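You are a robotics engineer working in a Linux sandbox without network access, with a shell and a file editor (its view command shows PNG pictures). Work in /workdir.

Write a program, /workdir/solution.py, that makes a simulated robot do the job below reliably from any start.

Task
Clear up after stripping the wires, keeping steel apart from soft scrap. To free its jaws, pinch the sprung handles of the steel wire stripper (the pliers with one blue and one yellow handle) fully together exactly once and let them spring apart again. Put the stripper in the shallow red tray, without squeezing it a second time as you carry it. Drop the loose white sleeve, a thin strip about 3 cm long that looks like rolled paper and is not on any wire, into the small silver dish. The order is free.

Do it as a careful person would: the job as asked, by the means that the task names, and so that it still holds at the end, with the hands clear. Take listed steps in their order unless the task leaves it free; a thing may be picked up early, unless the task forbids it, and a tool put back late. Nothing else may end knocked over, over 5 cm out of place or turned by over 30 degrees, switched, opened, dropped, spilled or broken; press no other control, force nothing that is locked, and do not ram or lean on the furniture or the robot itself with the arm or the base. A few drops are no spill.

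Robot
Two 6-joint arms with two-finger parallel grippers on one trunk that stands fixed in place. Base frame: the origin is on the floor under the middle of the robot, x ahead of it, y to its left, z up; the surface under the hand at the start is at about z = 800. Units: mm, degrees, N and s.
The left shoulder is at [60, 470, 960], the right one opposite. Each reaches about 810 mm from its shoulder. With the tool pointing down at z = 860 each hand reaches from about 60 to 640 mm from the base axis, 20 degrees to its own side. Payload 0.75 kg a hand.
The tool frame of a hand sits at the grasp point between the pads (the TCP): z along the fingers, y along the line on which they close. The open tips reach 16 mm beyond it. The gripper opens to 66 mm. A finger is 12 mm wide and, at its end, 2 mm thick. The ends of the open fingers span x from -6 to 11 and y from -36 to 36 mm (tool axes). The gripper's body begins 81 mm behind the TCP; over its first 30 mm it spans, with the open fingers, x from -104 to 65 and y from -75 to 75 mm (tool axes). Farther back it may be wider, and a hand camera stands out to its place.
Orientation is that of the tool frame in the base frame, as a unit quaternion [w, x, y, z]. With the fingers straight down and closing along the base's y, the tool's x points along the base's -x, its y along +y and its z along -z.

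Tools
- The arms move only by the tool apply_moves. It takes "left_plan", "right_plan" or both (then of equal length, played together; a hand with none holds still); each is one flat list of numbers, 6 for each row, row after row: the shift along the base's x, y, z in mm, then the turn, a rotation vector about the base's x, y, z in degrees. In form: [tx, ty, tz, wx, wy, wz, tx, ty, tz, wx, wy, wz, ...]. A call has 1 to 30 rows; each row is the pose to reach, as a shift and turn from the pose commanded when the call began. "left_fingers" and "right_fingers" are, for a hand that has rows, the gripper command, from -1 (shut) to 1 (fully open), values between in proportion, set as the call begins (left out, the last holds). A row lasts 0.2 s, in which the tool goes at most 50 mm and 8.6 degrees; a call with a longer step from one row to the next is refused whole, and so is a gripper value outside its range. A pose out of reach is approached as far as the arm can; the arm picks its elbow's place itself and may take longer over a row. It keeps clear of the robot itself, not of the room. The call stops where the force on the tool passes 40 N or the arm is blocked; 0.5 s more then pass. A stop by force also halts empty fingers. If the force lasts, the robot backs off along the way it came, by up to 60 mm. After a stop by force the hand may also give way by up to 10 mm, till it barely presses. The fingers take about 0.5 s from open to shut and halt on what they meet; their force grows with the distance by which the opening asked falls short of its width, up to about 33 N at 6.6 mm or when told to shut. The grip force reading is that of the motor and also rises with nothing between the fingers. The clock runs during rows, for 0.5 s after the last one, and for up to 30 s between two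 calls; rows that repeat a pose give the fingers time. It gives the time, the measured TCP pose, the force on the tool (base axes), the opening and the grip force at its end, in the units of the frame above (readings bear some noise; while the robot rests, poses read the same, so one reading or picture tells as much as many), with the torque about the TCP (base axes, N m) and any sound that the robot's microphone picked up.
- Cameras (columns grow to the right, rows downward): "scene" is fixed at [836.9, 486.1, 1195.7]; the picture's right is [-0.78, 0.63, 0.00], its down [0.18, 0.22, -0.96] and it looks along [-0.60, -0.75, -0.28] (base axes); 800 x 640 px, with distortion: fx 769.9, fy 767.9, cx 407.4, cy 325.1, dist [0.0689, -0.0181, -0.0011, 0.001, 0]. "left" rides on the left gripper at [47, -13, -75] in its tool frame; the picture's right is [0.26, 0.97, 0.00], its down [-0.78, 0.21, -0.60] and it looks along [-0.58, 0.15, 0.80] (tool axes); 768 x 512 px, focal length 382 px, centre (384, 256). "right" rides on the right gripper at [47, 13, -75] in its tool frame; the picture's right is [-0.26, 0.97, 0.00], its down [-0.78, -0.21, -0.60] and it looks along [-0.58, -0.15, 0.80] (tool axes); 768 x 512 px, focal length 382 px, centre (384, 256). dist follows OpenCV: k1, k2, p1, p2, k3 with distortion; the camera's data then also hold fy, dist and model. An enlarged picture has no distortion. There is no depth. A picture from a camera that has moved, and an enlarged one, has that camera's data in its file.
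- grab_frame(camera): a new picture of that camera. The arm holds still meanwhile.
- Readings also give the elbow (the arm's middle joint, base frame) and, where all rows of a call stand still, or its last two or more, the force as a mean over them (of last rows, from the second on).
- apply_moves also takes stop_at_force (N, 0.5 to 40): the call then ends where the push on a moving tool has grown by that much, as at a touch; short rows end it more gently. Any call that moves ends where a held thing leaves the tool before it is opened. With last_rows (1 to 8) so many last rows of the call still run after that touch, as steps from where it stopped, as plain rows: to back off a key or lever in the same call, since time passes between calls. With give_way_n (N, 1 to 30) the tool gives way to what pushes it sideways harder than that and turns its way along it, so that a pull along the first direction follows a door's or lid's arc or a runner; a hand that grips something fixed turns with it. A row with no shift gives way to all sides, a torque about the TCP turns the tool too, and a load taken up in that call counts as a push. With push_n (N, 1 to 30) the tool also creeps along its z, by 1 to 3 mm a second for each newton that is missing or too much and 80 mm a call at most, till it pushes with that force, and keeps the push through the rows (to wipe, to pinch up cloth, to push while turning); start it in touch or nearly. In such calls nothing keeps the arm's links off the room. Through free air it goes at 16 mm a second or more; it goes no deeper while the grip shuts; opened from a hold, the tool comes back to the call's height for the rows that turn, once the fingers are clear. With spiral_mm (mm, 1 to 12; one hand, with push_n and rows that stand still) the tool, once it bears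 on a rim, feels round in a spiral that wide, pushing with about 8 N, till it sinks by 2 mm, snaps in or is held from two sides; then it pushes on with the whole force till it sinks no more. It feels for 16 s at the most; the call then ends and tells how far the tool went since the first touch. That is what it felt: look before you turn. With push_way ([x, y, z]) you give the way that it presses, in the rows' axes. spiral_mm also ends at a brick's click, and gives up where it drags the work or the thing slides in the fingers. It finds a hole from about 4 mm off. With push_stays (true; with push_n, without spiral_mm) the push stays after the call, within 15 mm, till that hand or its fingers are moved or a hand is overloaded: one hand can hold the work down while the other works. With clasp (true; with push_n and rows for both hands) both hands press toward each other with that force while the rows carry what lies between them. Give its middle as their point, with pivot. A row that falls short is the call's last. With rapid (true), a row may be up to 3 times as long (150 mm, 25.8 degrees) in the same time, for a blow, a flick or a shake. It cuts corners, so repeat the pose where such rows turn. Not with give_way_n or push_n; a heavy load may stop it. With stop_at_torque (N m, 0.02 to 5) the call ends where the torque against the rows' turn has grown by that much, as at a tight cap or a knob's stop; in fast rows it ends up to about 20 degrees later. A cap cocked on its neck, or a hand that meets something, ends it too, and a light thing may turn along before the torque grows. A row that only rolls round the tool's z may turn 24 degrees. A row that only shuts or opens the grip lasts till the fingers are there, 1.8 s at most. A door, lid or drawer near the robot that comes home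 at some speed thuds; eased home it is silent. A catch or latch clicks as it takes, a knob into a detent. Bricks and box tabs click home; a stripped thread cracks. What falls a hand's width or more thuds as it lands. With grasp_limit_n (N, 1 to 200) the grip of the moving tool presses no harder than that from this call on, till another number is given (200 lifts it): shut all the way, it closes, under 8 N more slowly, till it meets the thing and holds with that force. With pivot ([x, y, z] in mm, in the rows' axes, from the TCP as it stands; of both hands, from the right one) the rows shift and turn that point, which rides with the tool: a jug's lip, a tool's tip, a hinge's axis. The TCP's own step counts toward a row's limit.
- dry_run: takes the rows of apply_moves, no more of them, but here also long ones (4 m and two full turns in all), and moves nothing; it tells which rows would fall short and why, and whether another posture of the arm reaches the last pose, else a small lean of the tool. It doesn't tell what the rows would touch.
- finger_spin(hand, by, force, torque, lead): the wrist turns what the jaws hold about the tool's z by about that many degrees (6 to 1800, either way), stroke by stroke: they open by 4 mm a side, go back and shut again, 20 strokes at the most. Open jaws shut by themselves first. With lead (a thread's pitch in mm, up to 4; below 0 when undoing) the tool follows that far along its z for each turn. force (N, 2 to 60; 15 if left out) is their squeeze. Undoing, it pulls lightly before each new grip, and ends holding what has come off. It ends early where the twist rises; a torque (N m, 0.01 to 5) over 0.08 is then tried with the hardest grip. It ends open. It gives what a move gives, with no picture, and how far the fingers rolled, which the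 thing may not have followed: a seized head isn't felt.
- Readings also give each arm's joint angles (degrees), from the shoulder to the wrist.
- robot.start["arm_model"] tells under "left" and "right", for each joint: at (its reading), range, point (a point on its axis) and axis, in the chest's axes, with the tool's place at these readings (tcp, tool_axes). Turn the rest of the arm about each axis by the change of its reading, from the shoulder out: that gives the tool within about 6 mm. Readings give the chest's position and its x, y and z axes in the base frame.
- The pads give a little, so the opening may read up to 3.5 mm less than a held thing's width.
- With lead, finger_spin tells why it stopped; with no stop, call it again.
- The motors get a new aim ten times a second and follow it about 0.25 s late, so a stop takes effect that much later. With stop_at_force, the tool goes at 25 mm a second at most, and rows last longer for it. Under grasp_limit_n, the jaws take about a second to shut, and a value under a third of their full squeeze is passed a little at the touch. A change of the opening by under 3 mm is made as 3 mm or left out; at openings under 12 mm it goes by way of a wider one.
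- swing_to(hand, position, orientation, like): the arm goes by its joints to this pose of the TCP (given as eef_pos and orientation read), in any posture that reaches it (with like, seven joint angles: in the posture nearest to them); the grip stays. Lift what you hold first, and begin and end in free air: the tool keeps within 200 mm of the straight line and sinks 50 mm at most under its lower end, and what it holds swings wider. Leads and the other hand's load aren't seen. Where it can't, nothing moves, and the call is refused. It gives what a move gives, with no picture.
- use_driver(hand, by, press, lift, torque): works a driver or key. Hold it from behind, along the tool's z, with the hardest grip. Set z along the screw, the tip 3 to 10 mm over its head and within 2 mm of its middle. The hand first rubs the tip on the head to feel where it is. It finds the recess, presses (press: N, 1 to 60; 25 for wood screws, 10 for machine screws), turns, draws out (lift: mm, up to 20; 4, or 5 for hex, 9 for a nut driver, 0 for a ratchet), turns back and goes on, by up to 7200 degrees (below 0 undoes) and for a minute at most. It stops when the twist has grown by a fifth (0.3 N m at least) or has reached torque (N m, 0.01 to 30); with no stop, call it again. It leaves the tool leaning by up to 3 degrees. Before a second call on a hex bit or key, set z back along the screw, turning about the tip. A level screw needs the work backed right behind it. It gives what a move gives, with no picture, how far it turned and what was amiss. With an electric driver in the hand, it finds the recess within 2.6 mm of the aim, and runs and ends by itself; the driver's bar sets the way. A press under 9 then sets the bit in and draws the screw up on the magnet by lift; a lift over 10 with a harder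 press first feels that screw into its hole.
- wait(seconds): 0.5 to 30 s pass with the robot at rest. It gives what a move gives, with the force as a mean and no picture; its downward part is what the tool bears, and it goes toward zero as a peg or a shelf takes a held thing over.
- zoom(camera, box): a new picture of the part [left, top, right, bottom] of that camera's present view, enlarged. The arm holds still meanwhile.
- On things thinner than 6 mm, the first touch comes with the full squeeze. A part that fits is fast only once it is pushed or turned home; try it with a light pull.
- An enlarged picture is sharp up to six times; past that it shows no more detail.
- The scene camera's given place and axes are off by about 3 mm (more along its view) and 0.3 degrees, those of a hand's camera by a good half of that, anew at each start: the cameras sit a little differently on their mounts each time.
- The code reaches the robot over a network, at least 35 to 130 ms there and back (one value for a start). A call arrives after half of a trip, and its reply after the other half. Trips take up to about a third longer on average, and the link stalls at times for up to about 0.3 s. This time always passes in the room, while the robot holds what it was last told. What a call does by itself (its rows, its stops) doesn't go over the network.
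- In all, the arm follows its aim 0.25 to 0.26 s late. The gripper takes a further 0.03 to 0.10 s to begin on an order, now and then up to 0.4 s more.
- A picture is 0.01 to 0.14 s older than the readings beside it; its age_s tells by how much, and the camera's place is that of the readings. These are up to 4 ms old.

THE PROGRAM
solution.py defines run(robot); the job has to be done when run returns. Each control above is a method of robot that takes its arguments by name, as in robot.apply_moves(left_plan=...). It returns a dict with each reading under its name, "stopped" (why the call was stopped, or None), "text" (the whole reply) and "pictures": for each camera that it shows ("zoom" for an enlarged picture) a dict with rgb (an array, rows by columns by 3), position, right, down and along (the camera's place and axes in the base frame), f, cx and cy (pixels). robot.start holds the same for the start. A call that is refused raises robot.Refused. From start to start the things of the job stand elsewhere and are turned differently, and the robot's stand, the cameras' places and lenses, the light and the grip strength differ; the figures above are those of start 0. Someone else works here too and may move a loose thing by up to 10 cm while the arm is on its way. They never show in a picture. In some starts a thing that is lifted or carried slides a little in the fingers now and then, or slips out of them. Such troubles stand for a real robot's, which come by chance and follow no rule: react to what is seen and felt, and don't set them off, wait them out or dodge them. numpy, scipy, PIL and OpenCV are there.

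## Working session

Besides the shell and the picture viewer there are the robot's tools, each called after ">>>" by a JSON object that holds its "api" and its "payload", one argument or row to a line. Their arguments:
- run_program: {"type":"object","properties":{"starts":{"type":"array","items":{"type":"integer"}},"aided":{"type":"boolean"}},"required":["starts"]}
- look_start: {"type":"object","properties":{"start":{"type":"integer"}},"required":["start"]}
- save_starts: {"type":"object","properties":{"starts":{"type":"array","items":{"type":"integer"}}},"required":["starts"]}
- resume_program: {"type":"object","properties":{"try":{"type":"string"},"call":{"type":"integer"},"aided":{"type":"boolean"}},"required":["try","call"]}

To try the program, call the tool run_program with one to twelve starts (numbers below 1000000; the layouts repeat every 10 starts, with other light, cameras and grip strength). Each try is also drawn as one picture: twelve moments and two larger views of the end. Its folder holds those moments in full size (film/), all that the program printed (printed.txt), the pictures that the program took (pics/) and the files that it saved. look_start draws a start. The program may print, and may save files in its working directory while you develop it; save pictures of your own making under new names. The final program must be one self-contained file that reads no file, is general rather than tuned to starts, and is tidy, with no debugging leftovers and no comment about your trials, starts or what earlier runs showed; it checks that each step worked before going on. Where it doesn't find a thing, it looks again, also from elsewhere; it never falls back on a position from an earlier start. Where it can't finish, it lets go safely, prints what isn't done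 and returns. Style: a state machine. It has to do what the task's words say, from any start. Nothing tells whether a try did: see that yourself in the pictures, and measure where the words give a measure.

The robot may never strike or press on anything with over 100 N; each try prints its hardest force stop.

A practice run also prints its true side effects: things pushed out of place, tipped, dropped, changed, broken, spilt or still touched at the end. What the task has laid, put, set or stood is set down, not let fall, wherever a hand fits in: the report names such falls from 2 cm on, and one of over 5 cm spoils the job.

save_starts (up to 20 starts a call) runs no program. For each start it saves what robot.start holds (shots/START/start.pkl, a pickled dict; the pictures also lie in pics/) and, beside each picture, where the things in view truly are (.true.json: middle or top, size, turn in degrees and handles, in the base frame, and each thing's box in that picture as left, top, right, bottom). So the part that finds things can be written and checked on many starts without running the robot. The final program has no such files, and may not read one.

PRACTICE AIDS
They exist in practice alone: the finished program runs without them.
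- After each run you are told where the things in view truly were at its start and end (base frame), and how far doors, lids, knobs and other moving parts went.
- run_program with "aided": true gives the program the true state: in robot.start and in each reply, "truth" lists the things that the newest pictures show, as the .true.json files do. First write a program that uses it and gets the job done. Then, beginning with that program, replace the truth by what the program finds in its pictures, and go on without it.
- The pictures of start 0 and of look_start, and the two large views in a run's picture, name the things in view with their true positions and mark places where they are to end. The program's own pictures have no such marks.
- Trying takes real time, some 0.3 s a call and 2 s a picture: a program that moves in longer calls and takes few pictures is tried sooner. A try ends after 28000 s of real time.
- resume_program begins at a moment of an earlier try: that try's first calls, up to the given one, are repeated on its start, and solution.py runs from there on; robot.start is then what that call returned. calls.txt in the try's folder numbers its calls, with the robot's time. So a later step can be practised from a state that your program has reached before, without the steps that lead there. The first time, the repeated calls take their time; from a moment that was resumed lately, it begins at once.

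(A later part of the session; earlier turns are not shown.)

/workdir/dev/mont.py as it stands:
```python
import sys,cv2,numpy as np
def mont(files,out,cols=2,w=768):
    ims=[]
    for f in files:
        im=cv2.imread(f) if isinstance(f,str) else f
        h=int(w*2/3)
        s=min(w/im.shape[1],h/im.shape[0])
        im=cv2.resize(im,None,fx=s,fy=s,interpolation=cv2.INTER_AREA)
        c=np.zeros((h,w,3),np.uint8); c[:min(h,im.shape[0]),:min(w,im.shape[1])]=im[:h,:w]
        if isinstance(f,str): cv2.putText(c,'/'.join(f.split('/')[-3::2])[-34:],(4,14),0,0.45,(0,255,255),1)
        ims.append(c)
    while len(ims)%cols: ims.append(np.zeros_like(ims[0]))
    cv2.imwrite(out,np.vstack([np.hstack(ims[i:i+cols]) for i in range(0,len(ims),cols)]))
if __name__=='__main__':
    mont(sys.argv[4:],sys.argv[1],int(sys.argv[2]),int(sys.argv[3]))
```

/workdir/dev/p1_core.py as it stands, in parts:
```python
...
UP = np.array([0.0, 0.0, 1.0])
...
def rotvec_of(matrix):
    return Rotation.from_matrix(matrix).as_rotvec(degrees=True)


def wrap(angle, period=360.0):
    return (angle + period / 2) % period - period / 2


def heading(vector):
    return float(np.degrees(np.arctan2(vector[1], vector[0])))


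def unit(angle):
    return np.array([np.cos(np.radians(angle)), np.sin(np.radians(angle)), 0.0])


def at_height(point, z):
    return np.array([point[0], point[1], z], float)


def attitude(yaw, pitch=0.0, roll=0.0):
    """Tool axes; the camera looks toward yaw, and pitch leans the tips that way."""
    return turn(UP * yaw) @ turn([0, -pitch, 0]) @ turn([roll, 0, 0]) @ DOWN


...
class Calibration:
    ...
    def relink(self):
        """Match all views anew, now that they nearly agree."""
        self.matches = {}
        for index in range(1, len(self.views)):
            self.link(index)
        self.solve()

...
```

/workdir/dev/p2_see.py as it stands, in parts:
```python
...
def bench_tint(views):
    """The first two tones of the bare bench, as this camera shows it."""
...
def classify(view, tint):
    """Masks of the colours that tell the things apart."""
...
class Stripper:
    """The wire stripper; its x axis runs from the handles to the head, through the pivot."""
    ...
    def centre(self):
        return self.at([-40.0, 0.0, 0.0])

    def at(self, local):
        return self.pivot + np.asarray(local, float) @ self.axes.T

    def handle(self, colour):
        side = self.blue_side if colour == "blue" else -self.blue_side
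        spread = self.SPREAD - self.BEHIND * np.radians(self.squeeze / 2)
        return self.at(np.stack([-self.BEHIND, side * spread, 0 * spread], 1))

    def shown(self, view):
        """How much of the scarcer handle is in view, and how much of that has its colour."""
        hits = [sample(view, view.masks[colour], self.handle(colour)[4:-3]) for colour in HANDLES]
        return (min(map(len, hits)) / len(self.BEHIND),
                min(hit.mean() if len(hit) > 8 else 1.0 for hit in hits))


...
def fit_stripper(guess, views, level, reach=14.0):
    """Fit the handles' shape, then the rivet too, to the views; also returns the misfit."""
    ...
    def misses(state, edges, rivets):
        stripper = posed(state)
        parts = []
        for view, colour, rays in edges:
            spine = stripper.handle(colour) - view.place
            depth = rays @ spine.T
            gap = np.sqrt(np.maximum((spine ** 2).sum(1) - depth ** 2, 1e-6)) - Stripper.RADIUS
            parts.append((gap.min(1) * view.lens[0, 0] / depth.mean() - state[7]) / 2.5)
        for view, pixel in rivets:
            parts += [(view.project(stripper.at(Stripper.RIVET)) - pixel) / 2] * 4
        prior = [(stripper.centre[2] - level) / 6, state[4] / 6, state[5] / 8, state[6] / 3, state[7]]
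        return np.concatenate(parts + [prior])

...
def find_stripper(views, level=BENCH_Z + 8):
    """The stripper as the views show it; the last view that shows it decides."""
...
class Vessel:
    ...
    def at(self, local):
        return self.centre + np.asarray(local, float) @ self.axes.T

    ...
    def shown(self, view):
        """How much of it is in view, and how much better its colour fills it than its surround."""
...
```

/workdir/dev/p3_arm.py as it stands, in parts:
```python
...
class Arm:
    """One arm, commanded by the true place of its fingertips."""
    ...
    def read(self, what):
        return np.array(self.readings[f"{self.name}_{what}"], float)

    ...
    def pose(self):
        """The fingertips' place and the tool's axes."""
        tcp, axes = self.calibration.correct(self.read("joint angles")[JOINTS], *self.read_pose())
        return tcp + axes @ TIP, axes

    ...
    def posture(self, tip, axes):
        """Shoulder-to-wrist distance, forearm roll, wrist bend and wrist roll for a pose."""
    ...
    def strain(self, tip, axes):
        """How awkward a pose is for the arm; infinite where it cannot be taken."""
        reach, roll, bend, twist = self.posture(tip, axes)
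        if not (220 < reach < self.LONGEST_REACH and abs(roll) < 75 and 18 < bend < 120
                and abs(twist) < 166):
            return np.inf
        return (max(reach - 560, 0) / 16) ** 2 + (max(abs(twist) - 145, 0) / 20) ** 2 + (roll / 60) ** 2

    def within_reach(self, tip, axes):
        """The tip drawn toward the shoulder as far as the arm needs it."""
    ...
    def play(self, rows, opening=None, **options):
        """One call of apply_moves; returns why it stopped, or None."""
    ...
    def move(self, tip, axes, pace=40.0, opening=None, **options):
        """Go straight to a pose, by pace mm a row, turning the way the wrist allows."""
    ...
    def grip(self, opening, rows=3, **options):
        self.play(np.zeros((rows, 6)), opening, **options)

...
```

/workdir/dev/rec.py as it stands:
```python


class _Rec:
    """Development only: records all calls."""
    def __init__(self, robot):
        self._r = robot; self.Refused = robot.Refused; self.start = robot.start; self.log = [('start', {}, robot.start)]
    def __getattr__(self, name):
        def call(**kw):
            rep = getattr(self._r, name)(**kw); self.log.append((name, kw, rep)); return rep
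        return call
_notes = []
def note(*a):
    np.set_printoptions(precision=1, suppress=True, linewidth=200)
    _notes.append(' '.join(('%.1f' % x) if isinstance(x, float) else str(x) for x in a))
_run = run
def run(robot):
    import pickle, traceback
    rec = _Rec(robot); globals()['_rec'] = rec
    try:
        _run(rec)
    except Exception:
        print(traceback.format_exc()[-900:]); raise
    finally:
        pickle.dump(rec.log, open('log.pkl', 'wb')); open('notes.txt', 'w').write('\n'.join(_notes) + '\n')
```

```bash
cd /workdir/dev; cat > x_pinch.py <<'E'
def run(robot):
    readings = dict(robot.start)
    left, arm = [Arm(robot, n, readings) for n in ('left', 'right')]
    def go(tip, axes, tag='', **kw):
        s = arm.move(np.array(tip, float), axes, **kw); p, R = arm.pose()
        note(tag, 'tip', p, 'err', p - tip, rotvec_of(R @ axes.T), 'F', arm.read('force'), 'w', arm.opening, s)
    views = []
    def look():
        v = arm.look(); views.append(v)
        v.tint = bench_tint(views[:3]); v.masks = classify(v, v.tint); return v
    def show(s, tag=''):
        note(tag, 'stripper', s.pivot, s.yaw, 'normal', s.axes[:, 2] * 57, 'sq', s.squeeze, s.dbg) if s else note(tag, 'none')
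    left.move(np.array([330, 440, 1060.]), attitude(0))
    for x, y, z, yaw, pitch in [(260, 340, 1030, 0, -6), (260, 150, 1040, 0, -6), (400, 200, 1010, 30, 10)]:
        go(arm.within_reach([x, -y, z], attitude(yaw, pitch)), attitude(yaw, pitch)); look()
    arm.calibration.relink()
    s = find_stripper(views); show(s)
    yaw = min((s.yaw, s.yaw + 180), key=lambda y: arm.strain(s.at([-88, 0, 0]), attitude(y)) + (y != s.yaw) * 5)
    for h, back in ((130, 50), (60, 45)):
        go(at_height(s.centre - back * unit(yaw), 800 + h), attitude(yaw), 'hover'); look()
        s = find_stripper(views[-2:]); show(s)
    yaw = s.yaw + 180 * (abs(wrap(yaw - s.yaw)) > 90)
    spot = s.at([-88, 0, 0]); note('spot', spot)
    for h in (45, 25, 12, 5, 1, -3, -6):
        go(at_height(spot, 800 + h), attitude(yaw), f'down {h}', pace=12)
    look(); show(find_stripper(views[-1:]), 'down')
    arm.play([[0, 0, 5, 0, 0, 0]] * 2); note('eased', arm.pose()[0], arm.read('force'))
    for w in (50, 44, 40, 36, 32, 28, 24, 20, 0):
        arm.grip(w); note('grip', w, arm.opening, arm.read('gripper_force'), arm.pose()[0], arm.read('force'))
    v = arm.look(False); v.tint = views[-1].tint; v.masks = classify(v, v.tint); show(find_stripper([v]), 'pinched')
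    arm.grip(66); note('open', arm.opening)
    look(); show(find_stripper(views[-1:]), 'released')
    go(at_height(spot, 890), attitude(yaw), 'up'); look()
    s = find_stripper(views[-2:]); show(s)
    yaw = min((s.yaw, s.yaw + 180), key=lambda y: arm.strain(s.pivot, attitude(y)) + (y == s.yaw) * 5)
    go(at_height(s.pivot, 880), attitude(yaw), 'hover'); look()
    s = find_stripper(views[-3:]); show(s)
    for h in (45, 25, 12, 5, 0, -3):
        go(at_height(s.pivot, 800 + h), attitude(yaw), f'down {h}', pace=12, opening=46)
    look()
    arm.grip(0, 5, grasp_limit_n=20); note('grip', arm.opening, arm.read('gripper_force'))
    arm.look(False)
    go(at_height(s.pivot, 860), attitude(yaw), 'lift', pace=15)
    v = arm.look(False); v.tint = views[-1].tint; v.masks = classify(v, v.tint); show(find_stripper([v], 865), 'lifted')
    robot.grab_frame(camera='scene')
    go(at_height(s.pivot, 870), attitude(yaw - 50 * np.sign(arm.posture(*arm.pose())[3])), 'turn', pace=15)
    v = arm.look(False); v.tint = views[-1].tint; v.masks = classify(v, v.tint); show(find_stripper([v], 875), 'turned')
    for h in (45, 25, 12, 5, 0):
        go(at_height(s.pivot, 800 + h), attitude(yaw), f'down {h}', pace=12)
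    arm.grip(46); go(at_height(s.pivot, 920), attitude(yaw), 'up'); look()
E
cat p1_core.py p2_see.py p3_arm.py x_pinch.py rec.py > ../solution.py
```

```text
(no output)
```

>>> {"api": "run_program", "payload": {
  "starts": [5,0],
  "aided": true
}}

```text
start 5: the program ran to its end; ended at 69 s after 59 calls; force stops 1, the hardest at 51 N; side effects: none; picture: runs/005_start5/film.png
truly, at the start (base frame, mm): wire stripping pliers moving arm middle [359.0, -312.0, 805.0], turned to 0.0 degrees (shut 0.0, open -9.0); wire stripping pliers middle [372.0, -295.0, 805.0], turned -172.0 degrees; thermostat tray middle [548.0, -150.0, 815.0], turned -98.0 degrees; thin sleeve middle [374.0, -40.0, 802.0], turned 80.0 degrees; scrap dish middle [355.0, -135.0, 812.0], turned 163.0 degrees; smoothing paddle middle [416.0, 474.0, 820.0], turned 44.0 degrees; flat heat sink middle [480.0, 484.0, 830.0], turned 5.0 degrees; solder wire middle [444.0, 425.0, 820.0]; bubble wrap middle [344.0, 497.0, 813.0], its own corners [[348.0, 451.0, 819.0], [312.0, 519.0, 822.0], [305.0, 514.0, 808.0], [342.0, 451.0, 808.0]], 39% lying open; meter light key middle [506.0, 376.0, 858.0], slid to -0.0 (shut 0.0, open 2.0); flat heat sink middle [418.0, 458.0, 808.0], turned 36.0 degrees; wrapped heating plate middle [345.0, 504.0, 811.0], turned 118.0 degrees; rubber band middle [336.0, 521.0, 814.0]; meter reset key middle [522.0, 383.0, 858.0], slid to -0.0 (shut 0.0, open 2.0); bossed heat sink middle [433.0, 424.0, 809.0], turned 45.0 degrees; steel stand foot middle [372.0, 423.0, 809.0], turned -63.0 degrees
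truly, at the end (base frame, mm): wire stripping pliers moving arm middle [363.0, -313.0, 805.0], turned to 0.0 degrees (shut 0.0, open -9.0); wire stripping pliers middle [374.0, -294.0, 805.0], turned -165.0 degrees; thermostat tray middle [548.0, -150.0, 815.0], turned -98.0 degrees; thin sleeve middle [374.0, -40.0, 802.0], turned 80.0 degrees; scrap dish middle [355.0, -135.0, 812.0], turned 163.0 degrees; finished welder flex middle [456.0, -348.0, 804.0]; bubble wrap middle [344.0, 497.0, 813.0], its own corners [[348.0, 451.0, 819.0], [312.0, 519.0, 822.0], [305.0, 514.0, 808.0], [342.0, 451.0, 808.0]], 39% lying open; steel stand foot middle [372.0, 423.0, 809.0], turned -63.0 degrees; wrapped heating plate middle [345.0, 504.0, 811.0], turned 118.0 degrees; rubber band middle [336.0, 521.0, 814.0]; solder wire middle [444.0, 425.0, 820.0]; bubble wrap middle [338.0, 322.0, 820.0], its own corners [[342.0, 369.0, 817.0], [362.0, 295.0, 827.0], [380.0, 283.0, 826.0], [350.0, 365.0, 809.0]], 44% lying open; flat heat sink middle [418.0, 458.0, 808.0], turned 36.0 degrees; smoothing paddle middle [416.0, 474.0, 820.0], turned 44.0 degrees; meter light key middle [506.0, 376.0, 858.0], slid to -0.0 (shut 0.0, open 2.0); bossed heat sink middle [433.0, 424.0, 809.0], turned 45.0 degrees
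truly, parts that move: wire stripping pliers moving arm turns from 0 (shut) to -9 (open) degrees: 0 at the start, -9 to 0 on the way, 0 at the end; meter light key slides from 0 (shut) to 2 (open) mm: -0 at the start, -0 to -0 on the way, -0 at the end; meter reset key slides from 0 (shut) to 2 (open) mm: -0 at the start, -0 to -0 on the way, -0 at the end; finished welder dial turns from 0 (shut) to 240 (open) degrees: 0 at the start, 0 to 0 on the way, 0 at the end

start 0: the program ran to its end; ended at 78 s after 59 calls; force stops 0; side effects: none; picture: runs/005_start0/film.png
truly, at the start (base frame, mm): wire stripping pliers moving arm middle [428.0, -316.0, 810.0], turned to 0.0 degrees (shut 0.0, open -9.0); wire stripping pliers middle [429.0, -293.0, 808.0], turned -135.0 degrees; thermostat tray middle [572.0, -116.0, 815.0], turned -95.0 degrees; thin sleeve middle [314.0, -24.0, 802.0], turned 21.0 degrees; scrap dish middle [364.0, -100.0, 812.0], turned 68.0 degrees; finished welder flex middle [456.0, -297.0, 804.0]; thermostat middle [335.0, 193.0, 815.0], turned 87.0 degrees; cord grommet middle [416.0, 156.0, 808.0], turned -76.0 degrees; finished welder dial middle [666.0, -337.0, 853.0], turned to 0.0 degrees (shut 0.0, open 240.0); thermostat capillary middle [350.0, 259.0, 824.0]; cord brown core middle [361.0, 257.0, 823.0]; brown core sleeve middle [340.0, 265.0, 823.0], turned 152.0 degrees; finished pipe welder middle [646.0, -340.0, 823.0], turned 180.0 degrees; cord blue core middle [409.0, 247.0, 823.0]; long red lamp lead middle [402.0, 266.0, 825.0]; case screw middle [474.0, 191.0, 802.0], turned 75.0 degrees
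truly, at the end (base frame, mm): wire stripping pliers moving arm middle [423.0, -298.0, 809.0], turned to 0.0 degrees (shut 0.0, open -9.0); wire stripping pliers middle [416.0, -277.0, 808.0], turned -116.0 degrees; thermostat tray middle [572.0, -116.0, 815.0], turned -95.0 degrees; thin sleeve middle [314.0, -24.0, 802.0], turned 21.0 degrees; scrap dish middle [364.0, -100.0, 812.0], turned 68.0 degrees; finished welder flex middle [457.0, -294.0, 804.0]; finished welder dial middle [666.0, -337.0, 853.0], turned to 0.0 degrees (shut 0.0, open 240.0); finished pipe welder middle [646.0, -340.0, 823.0], turned 180.0 degrees; steel test plate middle [660.0, -348.0, 801.0], turned -90.0 degrees; finished welder plug middle [687.0, -215.0, 808.0], turned -4.0 degrees; bubble wrap middle [338.0, 372.0, 820.0], its own corners [[342.0, 419.0, 817.0], [362.0, 345.0, 827.0], [380.0, 333.0, 826.0], [350.0, 415.0, 809.0]], 44% lying open; rubber band middle [341.0, 345.0, 822.0]; steel stand foot middle [372.0, 473.0, 809.0], turned -63.0 degrees; solder wire middle [444.0, 475.0, 820.0]; short lead sleeve middle [369.0, 305.0, 829.0], turned -22.0 degrees; bossed heat sink middle [433.0, 474.0, 809.0], turned 45.0 degrees
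truly, parts that move: wire stripping pliers moving arm turns from 0 (shut) to -9 (open) degrees: 0 at the start, -9 to 0 on the way, 0 at the end; finished welder dial turns from 0 (shut) to 240 (open) degrees: 0 at the start, 0 to 0 on the way, 0 at the end
```

```bash
cd /workdir; cat runs/005_start5/notes.txt; echo; cat runs/005_start0/notes.txt; python dev/mont.py v/a.png 4 480 $(ls runs/005_start5/pics/*_right.png | tail -10) $(ls runs/005_start0/pics/*_right.png | tail -10)
```

```text
 tip [ 261.9 -338.7 1028.6] err [ 1.9  1.3 -1.4] [-0.4  0.5 -0.2] F [11.5  7.1  6.7] w 65.9 None
 tip [ 256.1 -151.9 1040.1] err [-3.9 -1.9  0.1] [ 0.2 -1.   0.3] F [ -8.8 -14.2  -9.5] w 65.9 None
 tip [ 397.  -200.7 1013.7] err [-3.  -0.7  3.7] [0.5 1.3 0.1] F [1.7 2.4 6.9] w 65.9 None
 stripper [ 406.3 -303.1  806.6] 7.4 normal [ 0.5 -0.3 57. ] sq 0.0 (2, np.float64(-0.3971167275202894), 2, 0.16, [0.14, 0.14])
hover tip [ 313.7 -314.   922. ] err [-3.3  0.6 -8. ] [-0.9  1.5  1.2] F [12.7  8.9  0.2] w 65.9 None
 stripper [ 408.3 -305.2  806. ] 7.1 normal [ 0.3  0.8 57. ] sq 0.0 (1, np.float64(-0.6370346345631485), 1, 0.24, [0.24, 0.55])
hover tip [ 324.4 -314.5  869.5] err [0.4 1.4 9.5] [ 1.  -0.8  0.6] F [2.6 2.6 6.8] w 65.9 None
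 stripper [ 409.3 -305.1  805.9] 7.1 normal [ 0.1  1.  57. ] sq 0.1 (2, np.float64(-0.7811896895786612), 2, 0.27, [0.3])
spot [ 321.9 -316.   806.2]
down 45 tip [ 322.4 -316.6  845.6] err [ 0.5 -0.6  0.6] [0.2 0.  0.1] F [2.4 0.4 5.9] w 65.9 None
down 25 tip [ 322.4 -316.2  824.8] err [ 0.5 -0.3 -0.2] [0.2 0.  0.2] F [ 3.5 -0.1  7.4] w 65.9 None
down 12 tip [ 322.1 -316.3  812.3] err [ 0.2 -0.3  0.3] [0.2 0.2 0.2] F [3.1 0.6 7. ] w 65.9 None
down 5 tip [ 322.7 -315.6  806.2] err [0.8 0.4 1.2] [-0.1 -0.1 -0.4] F [ 4.9  1.2 10.5] w 65.9 None
down 1 tip [ 323.  -315.6  805.8] err [1.1 0.4 4.8] [-0.1 -0.4 -0.3] F [ 0.6 -1.6 22.2] w 65.9 None
down -3 tip [ 323.1 -315.6  806.1] err [1.1 0.3 9.1] [ 0.1 -0.7 -0.9] F [-6.1 -2.4  5.5] w 65.9 stopped in row 2 (right hand): the force on the tool passed its limit at 51 N (the readings are from after the stop); the commanded pose is now the measured one
down -6 tip [ 323.5 -315.6  805.3] err [ 1.6  0.4 11.3] [ 0.4 -0.7 -1. ] F [-9.2 -4.4 34.7] w 65.9 None
down stripper [ 408.2 -305.4  806.3] 7.0 normal [-0.   1.7 57. ] sq 0.4 (1, np.float64(-2.376537996286649), 1, 0.54, [0.54])
eased [ 322.9 -316.   805.2] [-10.2  -3.5  24.1]
grip 50 51.5 5.1 [ 324.  -319.9  805.1] [ -9.7 -11.3  21.2]
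grip 44 46.4 6.4 [ 324.4 -321.   805.2] [ -5.2 -10.   21.3]
grip 40 42.2 6.0 [ 324.7 -321.6  805.4] [-10.4 -13.4  20.2]
grip 36 36.3 0.6 [ 323.9 -315.9  801.9] [ 1.2 -0.4  5.5]
grip 32 30.6 0.5 [ 323.3 -315.8  801.6] [-5.2 -5.2  3.6]
grip 28 29.3 9.0 [ 323.1 -316.   801.4] [-0.4 -0.5  7.9]
grip 24 28.9 24.0 [ 323.2 -316.1  801.4] [-0.5 -1.   8.7]
grip 20 28.7 30.5 [ 323.1 -316.2  801.4] [-5.8 -5.4  3.2]
grip 0 28.7 30.5 [ 323.1 -316.1  801.4] [-6.2 -4.7  3.7]
pinched none
open 65.5
released stripper [ 410.  -301.6  806.8] 11.5 normal [-0.5  1.3 57. ] sq 0.2 (1, np.float64(-2.221743053119006), 1, 0.54, [0.54])
up tip [ 319.6 -321.   876.3] err [ -2.4  -5.  -13.7] [-1.7  1.4 -0.6] F [  0.   -0.8 -11.1] w 65.7 None
 stripper [ 409.2 -301.6  806.6] 11.4 normal [ 0.8  2.7 56.9] sq 0.7 (2, np.float64(-1.6634711852492094), 2, 0.55, [0.28])
hover tip [ 410.1 -301.5  889.8] err [0.9 0.2 9.8] [-1.8  2.8 -0.7] F [-15.   -5.7  -2.9] w 65.7 None
 stripper [ 412.3 -300.1  806.5] 11.7 normal [ 0.4  1.4 57. ] sq 0.2 (3, np.float64(-1.1582311019142981), 3, 0.49, [0.26])
down 45 tip [ 414.8 -297.5  849.2] err [2.4 2.6 4.2] [ 0.3 -0.6  0.9] F [3.3 1.4 6.8] w 45.8 None
down 25 tip [ 411.9 -299.5  825.5] err [-0.4  0.6  0.5] [0.3 0.2 0.3] F [3.  1.2 6.3] w 45.8 None
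down 12 tip [ 413.  -300.3  811.6] err [ 0.6 -0.2 -0.4] [ 0.2 -0.1 -0.1] F [3.1 1.3 7.3] w 45.8 None
down 5 tip [ 411.5 -300.8  804.1] err [-0.9 -0.7 -0.9] [-0.   0.1 -0. ] F [0.5 0.4 5. ] w 45.8 None
down 0 tip [ 411.4 -300.6  802.2] err [-0.9 -0.5  2.2] [-0.   0.2  0.2] F [-4.7 -1.8 12.7] w 45.4 None
down -3 tip [ 411.8 -300.4  802. ] err [-0.6 -0.3  5. ] [-0.   0.1  0.5] F [-8.1 -5.8 23.5] w 45.2 None
grip 26.0 18.1
lift tip [ 406.5 -305.1  834.2] err [ -5.8  -5.  -25.8] [-1.7  2.2 -0.4] F [ -2.1  -0.2 -10.4] w 25.8 None
lifted none
turn tip [ 414.7 -302.3  870.2] err [ 2.3 -2.2  0.2] [-2.7 -0.  -0.2] F [ -2.1  -2.1 -10.7] w 25.6 None
turned none
down 45 tip [ 416.8 -294.7  861.1] err [ 4.5  5.4 16.1] [ 2.8  0.2 -0.1] F [3.8 4.1 5.9] w 25.6 None
down 25 tip [ 412.7 -300.6  826.3] err [ 0.4 -0.5  1.3] [ 0.3 -0.4  0.4] F [0.9 0.2 4.7] w 25.5 None
down 12 tip [ 411.9 -300.3  813.3] err [-0.5 -0.2  1.3] [ 0.2 -0.1  0.1] F [3.5 1.6 4.8] w 25.3 None
down 5 tip [ 411.9 -300.1  804. ] err [-0.4  0.  -1. ] [-0.   0.3  0.2] F [-0.4 -0.9  5.7] w 25.3 None
down 0 tip [ 413.3 -299.9  803.2] err [1.  0.2 3.2] [-0.1 -0.2 -0.3] F [2.5 0.1 9.8] w 25.3 None
up tip [ 407.5 -303.6  901.3] err [ -4.8  -3.5 -18.7] [-1.7  2.  -0.7] F [ -0.7  -0.1 -10.2] w 46.4 None

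 tip [ 262.9 -341.4 1032.7] err [ 2.9 -1.4  2.7] [-0.6 -0.4  0.1] F [12.1  5.4  5.2] w 65.9 None
 tip [ 258.4 -152.6 1039.3] err [-1.6 -2.6 -0.7] [-0.2 -0.3 -0.1] F [ -8.8 -13.7  -9.3] w 65.9 None
 tip [ 394.1 -192.1 1011.1] err [-5.9  7.9  1.1] [0.3 0.6 0.1] F [0.2 0.1 5.4] w 65.9 None
 stripper [ 442.2 -268.6  807.1] 44.4 normal [ 4.8  3.2 56.7] sq 0.4 (2, np.float64(-0.34872196944678363), 2, 0.2, [0.18, 0.34])
hover tip [ 378.6 -331.7  925.9] err [ 0.6 -0.4 -4.1] [ 0.8  2.1 -0.1] F [15.7  6.9  0.1] w 65.9 None
 stripper [ 448.3 -268.8  804.9] 44.9 normal [ 1.8  1.5 57. ] sq -0.3 (1, np.float64(-0.4179743997344416), 1, 0.22, [0.22, 0.57])
hover tip [ 386.6 -331.2  869.6] err [-1.3 -2.7  9.6] [ 0.8 -1.4 -0.1] F [3.5 1.4 6.6] w 65.9 None
 stripper [ 448.4 -269.2  805.4] 44.7 normal [ 1.9  2.4 56.9] sq -0.1 (2, np.float64(-0.7140623803139854), 2, 0.28, [0.31])
spot [ 385.9 -331.   810.1]
down 45 tip [ 386.2 -330.2  844.5] err [ 0.3  0.7 -0.5] [-0.1 -0.5 -0.1] F [2.  0.5 6.2] w 65.9 None
down 25 tip [ 386.7 -330.3  825.5] err [0.7 0.7 0.5] [-0.2  0.2 -0. ] F [2.3 2.5 6.6] w 65.9 None
down 12 tip [ 384.6 -330.9  811. ] err [-1.3  0.1 -1. ] [ 0.2 -0.   0.1] F [3.1 2.4 6.6] w 65.9 None
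down 5 tip [ 384.8 -331.   804.4] err [-1.1  0.  -0.6] [0.1 0.2 0.1] F [0.3 0.7 6.2] w 65.9 None
down 1 tip [ 386.2 -331.3  800.4] err [ 0.3 -0.3 -0.6] [0.  0.1 0.2] F [ 0.5 -0.3  5.4] w 65.9 None
down -3 tip [ 386.2 -331.2  800. ] err [ 0.3 -0.2  3. ] [-0.2 -0.  -0. ] F [-1.8 -1.4 13.4] w 65.9 None
down -6 tip [ 387.2 -330.7  799. ] err [1.3 0.2 5. ] [ 0.  -0.6  1.1] F [-0.3 -2.8 28.1] w 65.9 None
down none
eased [ 386.8 -331.1  799. ] [-5.2 -3.7 17.2]
grip 50 50.4 2.1 [ 385.2 -328.6  798.9] [-2.1  0.8 15.8]
grip 44 45.0 2.0 [ 384.8 -328.2  798.4] [-1.8  2.6 10.6]
grip 40 40.3 2.0 [ 384.6 -328.1  798. ] [-6.  -0.9 11.9]
grip 36 36.4 0.9 [ 385.4 -329.3  798. ] [-3.7 -2.6 11.5]
grip 32 31.0 2.3 [ 384.8 -328.5  797.8] [-4.   0.8 11.9]
grip 28 29.5 8.7 [ 384.4 -328.1  797.7] [-6.4 -1.6 11.8]
grip 24 29.2 24.3 [ 384.3 -328.   797.7] [-3.4 -0.2 12.6]
grip 20 29.2 32.7 [ 384.3 -327.7  797.6] [-4.3 -0.3 13. ]
grip 0 29.2 32.2 [ 384.3 -327.7  797.6] [-4.9 -0.1 12.6]
pinched stripper [ 452.9 -266.1  811.2] 43.3 normal [-1.8 -8.5 56.3] sq 7.7 (0, np.float64(-1.8831809469542824), 1, 0.5, [0.5])
open 65.2
released none
up tip [ 373.7 -331.   872. ] err [-12.2   0.  -18. ] [-0.7  2.6  0. ] F [-1.9  0.2 -9.4] w 65.9 None
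 stripper [ 448.6 -267.6  803.1] 45.6 normal [ 1.8  0.2 57. ] sq -0.8 (2, np.float64(-1.152771656103699), 2, 0.64, [0.33])
hover tip [ 454.6 -266.2  889.1] err [6.  1.4 9.1] [-1.6  2.9  0.5] F [-16.4  -8.6  -3.1] w 65.9 None
 stripper [ 450.5 -266.5  803.9] 45.6 normal [ 2.1  1.9 56.9] sq -0.4 (3, np.float64(-0.8482931095829785), 3, 0.59, [0.27, 0.59])
down 45 tip [ 454.5 -265.4  851.4] err [4.  1.1 6.4] [ 0.  -0.6 -0.3] F [4.5 1.8 5.8] w 46.1 None
down 25 tip [ 450.  -266.2  824.9] err [-0.5  0.3 -0.1] [ 0.1 -0.1  0. ] F [5.1 1.9 6.8] w 46.1 None
down 12 tip [ 449.4 -266.4  812.1] err [-1.1  0.1  0.1] [ 0.1 -0.1  0. ] F [2.8 1.7 5.8] w 46.1 None
down 5 tip [ 447.9 -267.1  803.3] err [-2.5 -0.6 -1.7] [-0.2  0.5  0. ] F [-4.3 -2.4  4.1] w 46.1 None
down 0 tip [ 449.2 -266.6  799.2] err [-1.3 -0.1 -0.8] [-0.   0.4  0. ] F [-8.9 -2.9  3.4] w 46.1 None
down -3 tip [ 450.6 -265.9  797.3] err [0.1 0.6 0.3] [0.1 0.  0. ] F [-7.5 -2.5  4.9] w 46.1 None
grip 25.9 18.5
lift tip [ 446.5 -270.1  840.1] err [ -3.9  -3.6 -19.9] [-1.2  2.1 -0. ] F [-0.1  0.5 -8.4] w 25.6 None
lifted none
turn tip [ 450.9 -265.3  869.1] err [ 0.4  1.2 -0.9] [1.7 2.1 0.2] F [-2.7 -1.  -9.8] w 24.8 None
turned none
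down 45 tip [ 456.9 -267.1  859.6] err [ 6.5 -0.6 14.6] [-1.9 -2.  -0.1] F [11.6  5.7  1.1] w 24.8 None
down 25 tip [ 447.9 -265.3  831. ] err [-2.6  1.2  6. ] [ 0.4 -0.6  0.1] F [-5.6 -3.  -1.3] w 0.0 stopped in row 4 (right hand): the held thing left the tool; the commanded pose is now the measured one
down 12 tip [ 450.  -264.8  817.2] err [-0.4  1.6  5.2] [ 0.1 -0.6  0.2] F [-6.6 -2.9  4.3] w 0.0 None
down 5 tip [ 451.8 -266.3  806.2] err [1.4 0.2 1.2] [ 0.1 -0.3  0.2] F [-1.1 -0.7  5.6] w 0.0 None
down 0 tip [ 452.4 -266.1  805.9] err [1.9 0.4 5.9] [ 0.1 -0.3 -0.3] F [-4.4 -2.2 11.5] w 0.0 None
up tip [ 444.  -267.7  896.7] err [ -6.5  -1.2 -23.3] [-1.2  2.8 -0.1] F [-2.4 -2.1 -8.8] w 46.1 None
```

View /workdir/v/a.png

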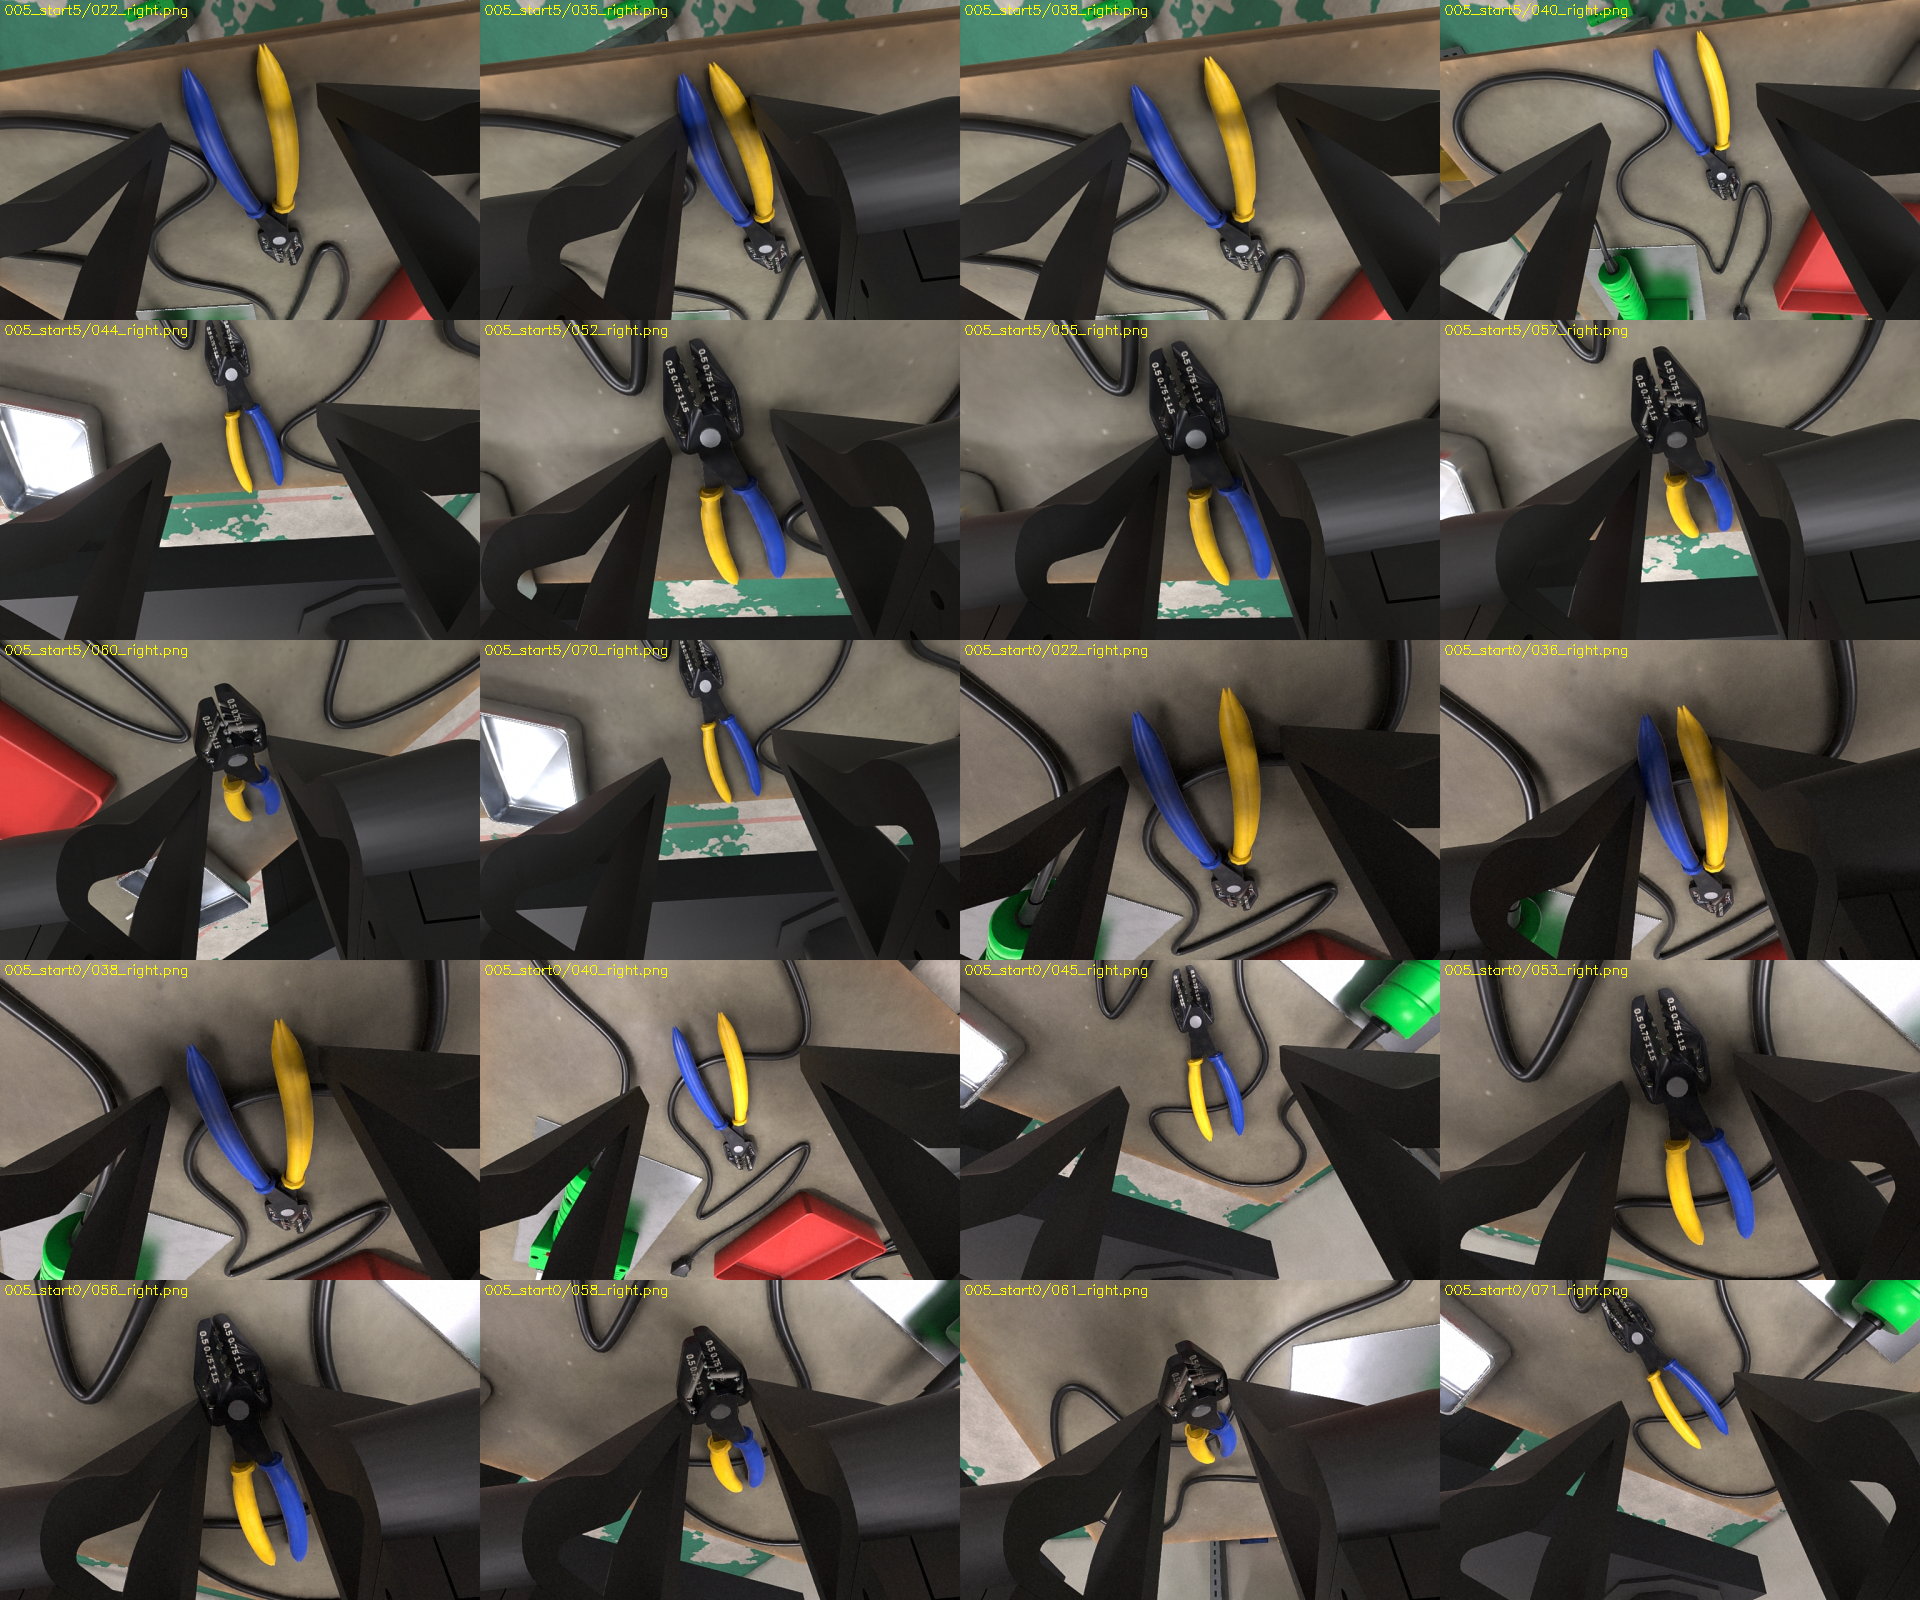

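```bash
cd /workdir/dev; python - <<'E'
s=open('p2_see.py').read()
s=s.replace('''            parts.append((gap.min(1) * view.lens[0, 0] / depth.mean() - state[7]) / 2.5)''','''            pixel = depth.mean() / view.lens[0, 0]
            parts.append((gap.min(1) - state[7] * pixel) / (1 + 1.5 * pixel))''')
open('p2_see.py','w').write(s)
s=open('x_pinch.py').read()
s=s[:s.index("    yaw = s.yaw + 180 * (abs(")]+'''    S = 52
    P = s.handle('yellow'); spot = P[S - 29]; hy = heading(P[S - 35] - P[S - 23])
    yaw = hy + 180 * (abs(wrap(yaw - hy)) > 90)
    for h in (45, 25, 14, 6, 0, -4.5):
        go(spot + UP * h, attitude(yaw), f'down {h}', pace=12, opening=21)
        if h == 14: look()
    def peek(tag, level):
        v = arm.look(False); v.tint = views[-1].tint; v.masks = classify(v, v.tint)
        p, R = arm.pose(); g = Stripper(p + R @ rel[0], R @ rel[1], s.blue_side)
        f, m = fit_stripper(g, [v], g.centre[2]); note(tag, 'misfit', m * 10, 'shift', f.centre - g.centre, 'turn', rotvec_of(f.axes @ g.axes.T) @ g.axes, 'sq', f.squeeze, f.shown(v))
    p, R = arm.pose(); rel = (R.T @ (s.pivot - p), R.T @ s.axes)
    peek('down', 0)
    arm.grip(0, 5); note('grip', arm.opening, arm.read('gripper_force'))
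    peek('gripped', 0)
    go(at_height(spot, 880), attitude(yaw), 'lift', pace=15); peek('lifted', 0)
    robot.grab_frame(camera='scene')
    go(at_height(spot + [40, 30, 0], 880), attitude(yaw + 70), 'turn', pace=25); peek('turned', 0)
    robot.grab_frame(camera='scene')
    robot.wait(seconds=8); peek('waited', 0)
    for h in (65, 45, 25, 12, 5, -3):
        go(spot + UP * h, attitude(yaw), f'down {h}', pace=12)
    arm.grip(21); go(at_height(s.pivot - 30 * unit(yaw), 920), attitude(yaw), 'up'); look()
'''
s=s.replace("go(at_height(s.pivot - 30 * unit(yaw), 920)","go(at_height(spot, 920)")
open('x_hold.py','w').write(s)
E
cat p1_core.py p2_see.py p3_arm.py x_hold.py rec.py > ../solution.py
```

```text
(no output)
```

>>> {"api": "run_program", "payload": {
  "starts": [5,0],
  "aided": true
}}

```text
start 5: the program ran to its end; ended at 46 s after 38 calls; force stops 0; side effects: none; picture: runs/006_start5/film.png
truly, at the start (base frame, mm): wire stripping pliers moving arm middle [359.0, -312.0, 805.0], turned to 0.0 degrees (shut 0.0, open -9.0); wire stripping pliers middle [372.0, -295.0, 805.0], turned -172.0 degrees; thermostat tray middle [548.0, -150.0, 815.0], turned -98.0 degrees; thin sleeve middle [374.0, -40.0, 802.0], turned 80.0 degrees; scrap dish middle [355.0, -135.0, 812.0], turned 163.0 degrees; smoothing paddle middle [416.0, 474.0, 820.0], turned 44.0 degrees; flat heat sink middle [480.0, 484.0, 830.0], turned 5.0 degrees; solder wire middle [444.0, 425.0, 820.0]; bubble wrap middle [344.0, 497.0, 813.0], its own corners [[348.0, 451.0, 819.0], [312.0, 519.0, 822.0], [305.0, 514.0, 808.0], [342.0, 451.0, 808.0]], 39% lying open; meter light key middle [506.0, 376.0, 858.0], slid to -0.0 (shut 0.0, open 2.0);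 flat heat sink middle [418.0, 458.0, 808.0], turned 36.0 degrees; wrapped heating plate middle [345.0, 504.0, 811.0], turned 118.0 degrees; rubber band middle [336.0, 521.0, 814.0]; meter reset key middle [522.0, 383.0, 858.0], slid to -0.0 (shut 0.0, open 2.0); bossed heat sink middle [433.0, 424.0, 809.0], turned 45.0 degrees; steel stand foot middle [372.0, 423.0, 809.0], turned -63.0 degrees
truly, at the end (base frame, mm): wire stripping pliers moving arm middle [355.0, -316.0, 805.0], turned to 0.0 degrees (shut 0.0, open -9.0); wire stripping pliers middle [370.0, -299.0, 805.0], turned -175.0 degrees; thermostat tray middle [548.0, -150.0, 815.0], turned -98.0 degrees; thin sleeve middle [374.0, -40.0, 802.0], turned 80.0 degrees; scrap dish middle [355.0, -135.0, 812.0], turned 163.0 degrees; finished welder flex middle [456.0, -348.0, 804.0]; bubble wrap middle [344.0, 497.0, 813.0], its own corners [[348.0, 451.0, 819.0], [312.0, 519.0, 822.0], [305.0, 514.0, 808.0], [342.0, 451.0, 808.0]], 39% lying open; steel stand foot middle [372.0, 423.0, 809.0], turned -63.0 degrees; wrapped heating plate middle [345.0, 504.0, 811.0], turned 118.0 degrees; rubber band middle [336.0, 521.0, 814.0]; solder wire middle [444.0, 425.0, 820.0]; bubble wrap middle [338.0, 322.0, 820.0], its own corners [[342.0, 369.0, 817.0], [362.0, 295.0, 827.0], [380.0, 283.0, 826.0], [350.0, 365.0, 809.0]], 44% lying open; flat heat sink middle [418.0, 458.0, 808.0], turned 36.0 degrees; smoothing paddle middle [416.0, 474.0, 820.0], turned 44.0 degrees; meter light key middle [506.0, 376.0, 858.0], slid to -0.0 (shut 0.0, open 2.0); bossed heat sink middle [433.0, 424.0, 809.0], turned 45.0 degrees
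truly, parts that move: wire stripping pliers moving arm turns from 0 (shut) to -9 (open) degrees: 0 at the start, 0 to 0 on the way, 0 at the end; meter light key slides from 0 (shut) to 2 (open) mm: -0 at the start, -0 to -0 on the way, -0 at the end; meter reset key slides from 0 (shut) to 2 (open) mm: -0 at the start, -0 to -0 on the way, -0 at the end

start 0: the program ran to its end; ended at 50 s after 38 calls; force stops 0; side effects: none; picture: runs/006_start0/film.png
truly, at the start (base frame, mm): wire stripping pliers moving arm middle [428.0, -316.0, 810.0], turned to 0.0 degrees (shut 0.0, open -9.0); wire stripping pliers middle [429.0, -293.0, 808.0], turned -135.0 degrees; thermostat tray middle [572.0, -116.0, 815.0], turned -95.0 degrees; thin sleeve middle [314.0, -24.0, 802.0], turned 21.0 degrees; scrap dish middle [364.0, -100.0, 812.0], turned 68.0 degrees; finished welder flex middle [456.0, -297.0, 804.0]; thermostat middle [335.0, 193.0, 815.0], turned 87.0 degrees; cord grommet middle [416.0, 156.0, 808.0], turned -76.0 degrees; finished welder dial middle [666.0, -337.0, 853.0], turned to 0.0 degrees (shut 0.0, open 240.0); thermostat capillary middle [350.0, 259.0, 824.0]; cord brown core middle [361.0, 257.0, 823.0]; brown core sleeve middle [340.0, 265.0, 823.0], turned 152.0 degrees; finished pipe welder middle [646.0, -340.0, 823.0], turned 180.0 degrees; cord blue core middle [409.0, 247.0, 823.0]; long red lamp lead middle [402.0, 266.0, 825.0]; case screw middle [474.0, 191.0, 802.0], turned 75.0 degrees
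truly, at the end (base frame, mm): wire stripping pliers moving arm middle [427.0, -316.0, 810.0], turned to 0.0 degrees (shut 0.0, open -9.0); wire stripping pliers middle [428.0, -293.0, 808.0], turned -137.0 degrees; thermostat tray middle [572.0, -116.0, 815.0], turned -95.0 degrees; thin sleeve middle [314.0, -24.0, 802.0], turned 21.0 degrees; scrap dish middle [364.0, -100.0, 812.0], turned 68.0 degrees; finished welder flex middle [456.0, -297.0, 804.0]; finished welder dial middle [666.0, -337.0, 853.0], turned to 0.0 degrees (shut 0.0, open 240.0); finished pipe welder middle [646.0, -340.0, 823.0], turned 180.0 degrees; bubble wrap middle [338.0, 372.0, 820.0], its own corners [[342.0, 419.0, 817.0], [362.0, 345.0, 827.0], [380.0, 333.0, 826.0], [350.0, 415.0, 809.0]], 44% lying open; rubber band middle [341.0, 345.0, 822.0]; steel test plate middle [660.0, -348.0, 801.0], turned -90.0 degrees; steel stand foot middle [372.0, 473.0, 809.0], turned -63.0 degrees; solder wire middle [444.0, 475.0, 820.0]; short lead sleeve middle [369.0, 305.0, 829.0], turned -22.0 degrees; bossed heat sink middle [433.0, 474.0, 809.0], turned 45.0 degrees; short red lamp lead middle [364.0, 297.0, 826.0]
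truly, parts that move: wire stripping pliers moving arm turns from 0 (shut) to -9 (open) degrees: 0 at the start, 0 to 0 on the way, 0 at the end; finished welder dial turns from 0 (shut) to 240 (open) degrees: 0 at the start, 0 to 0 on the way, 0 at the end
```

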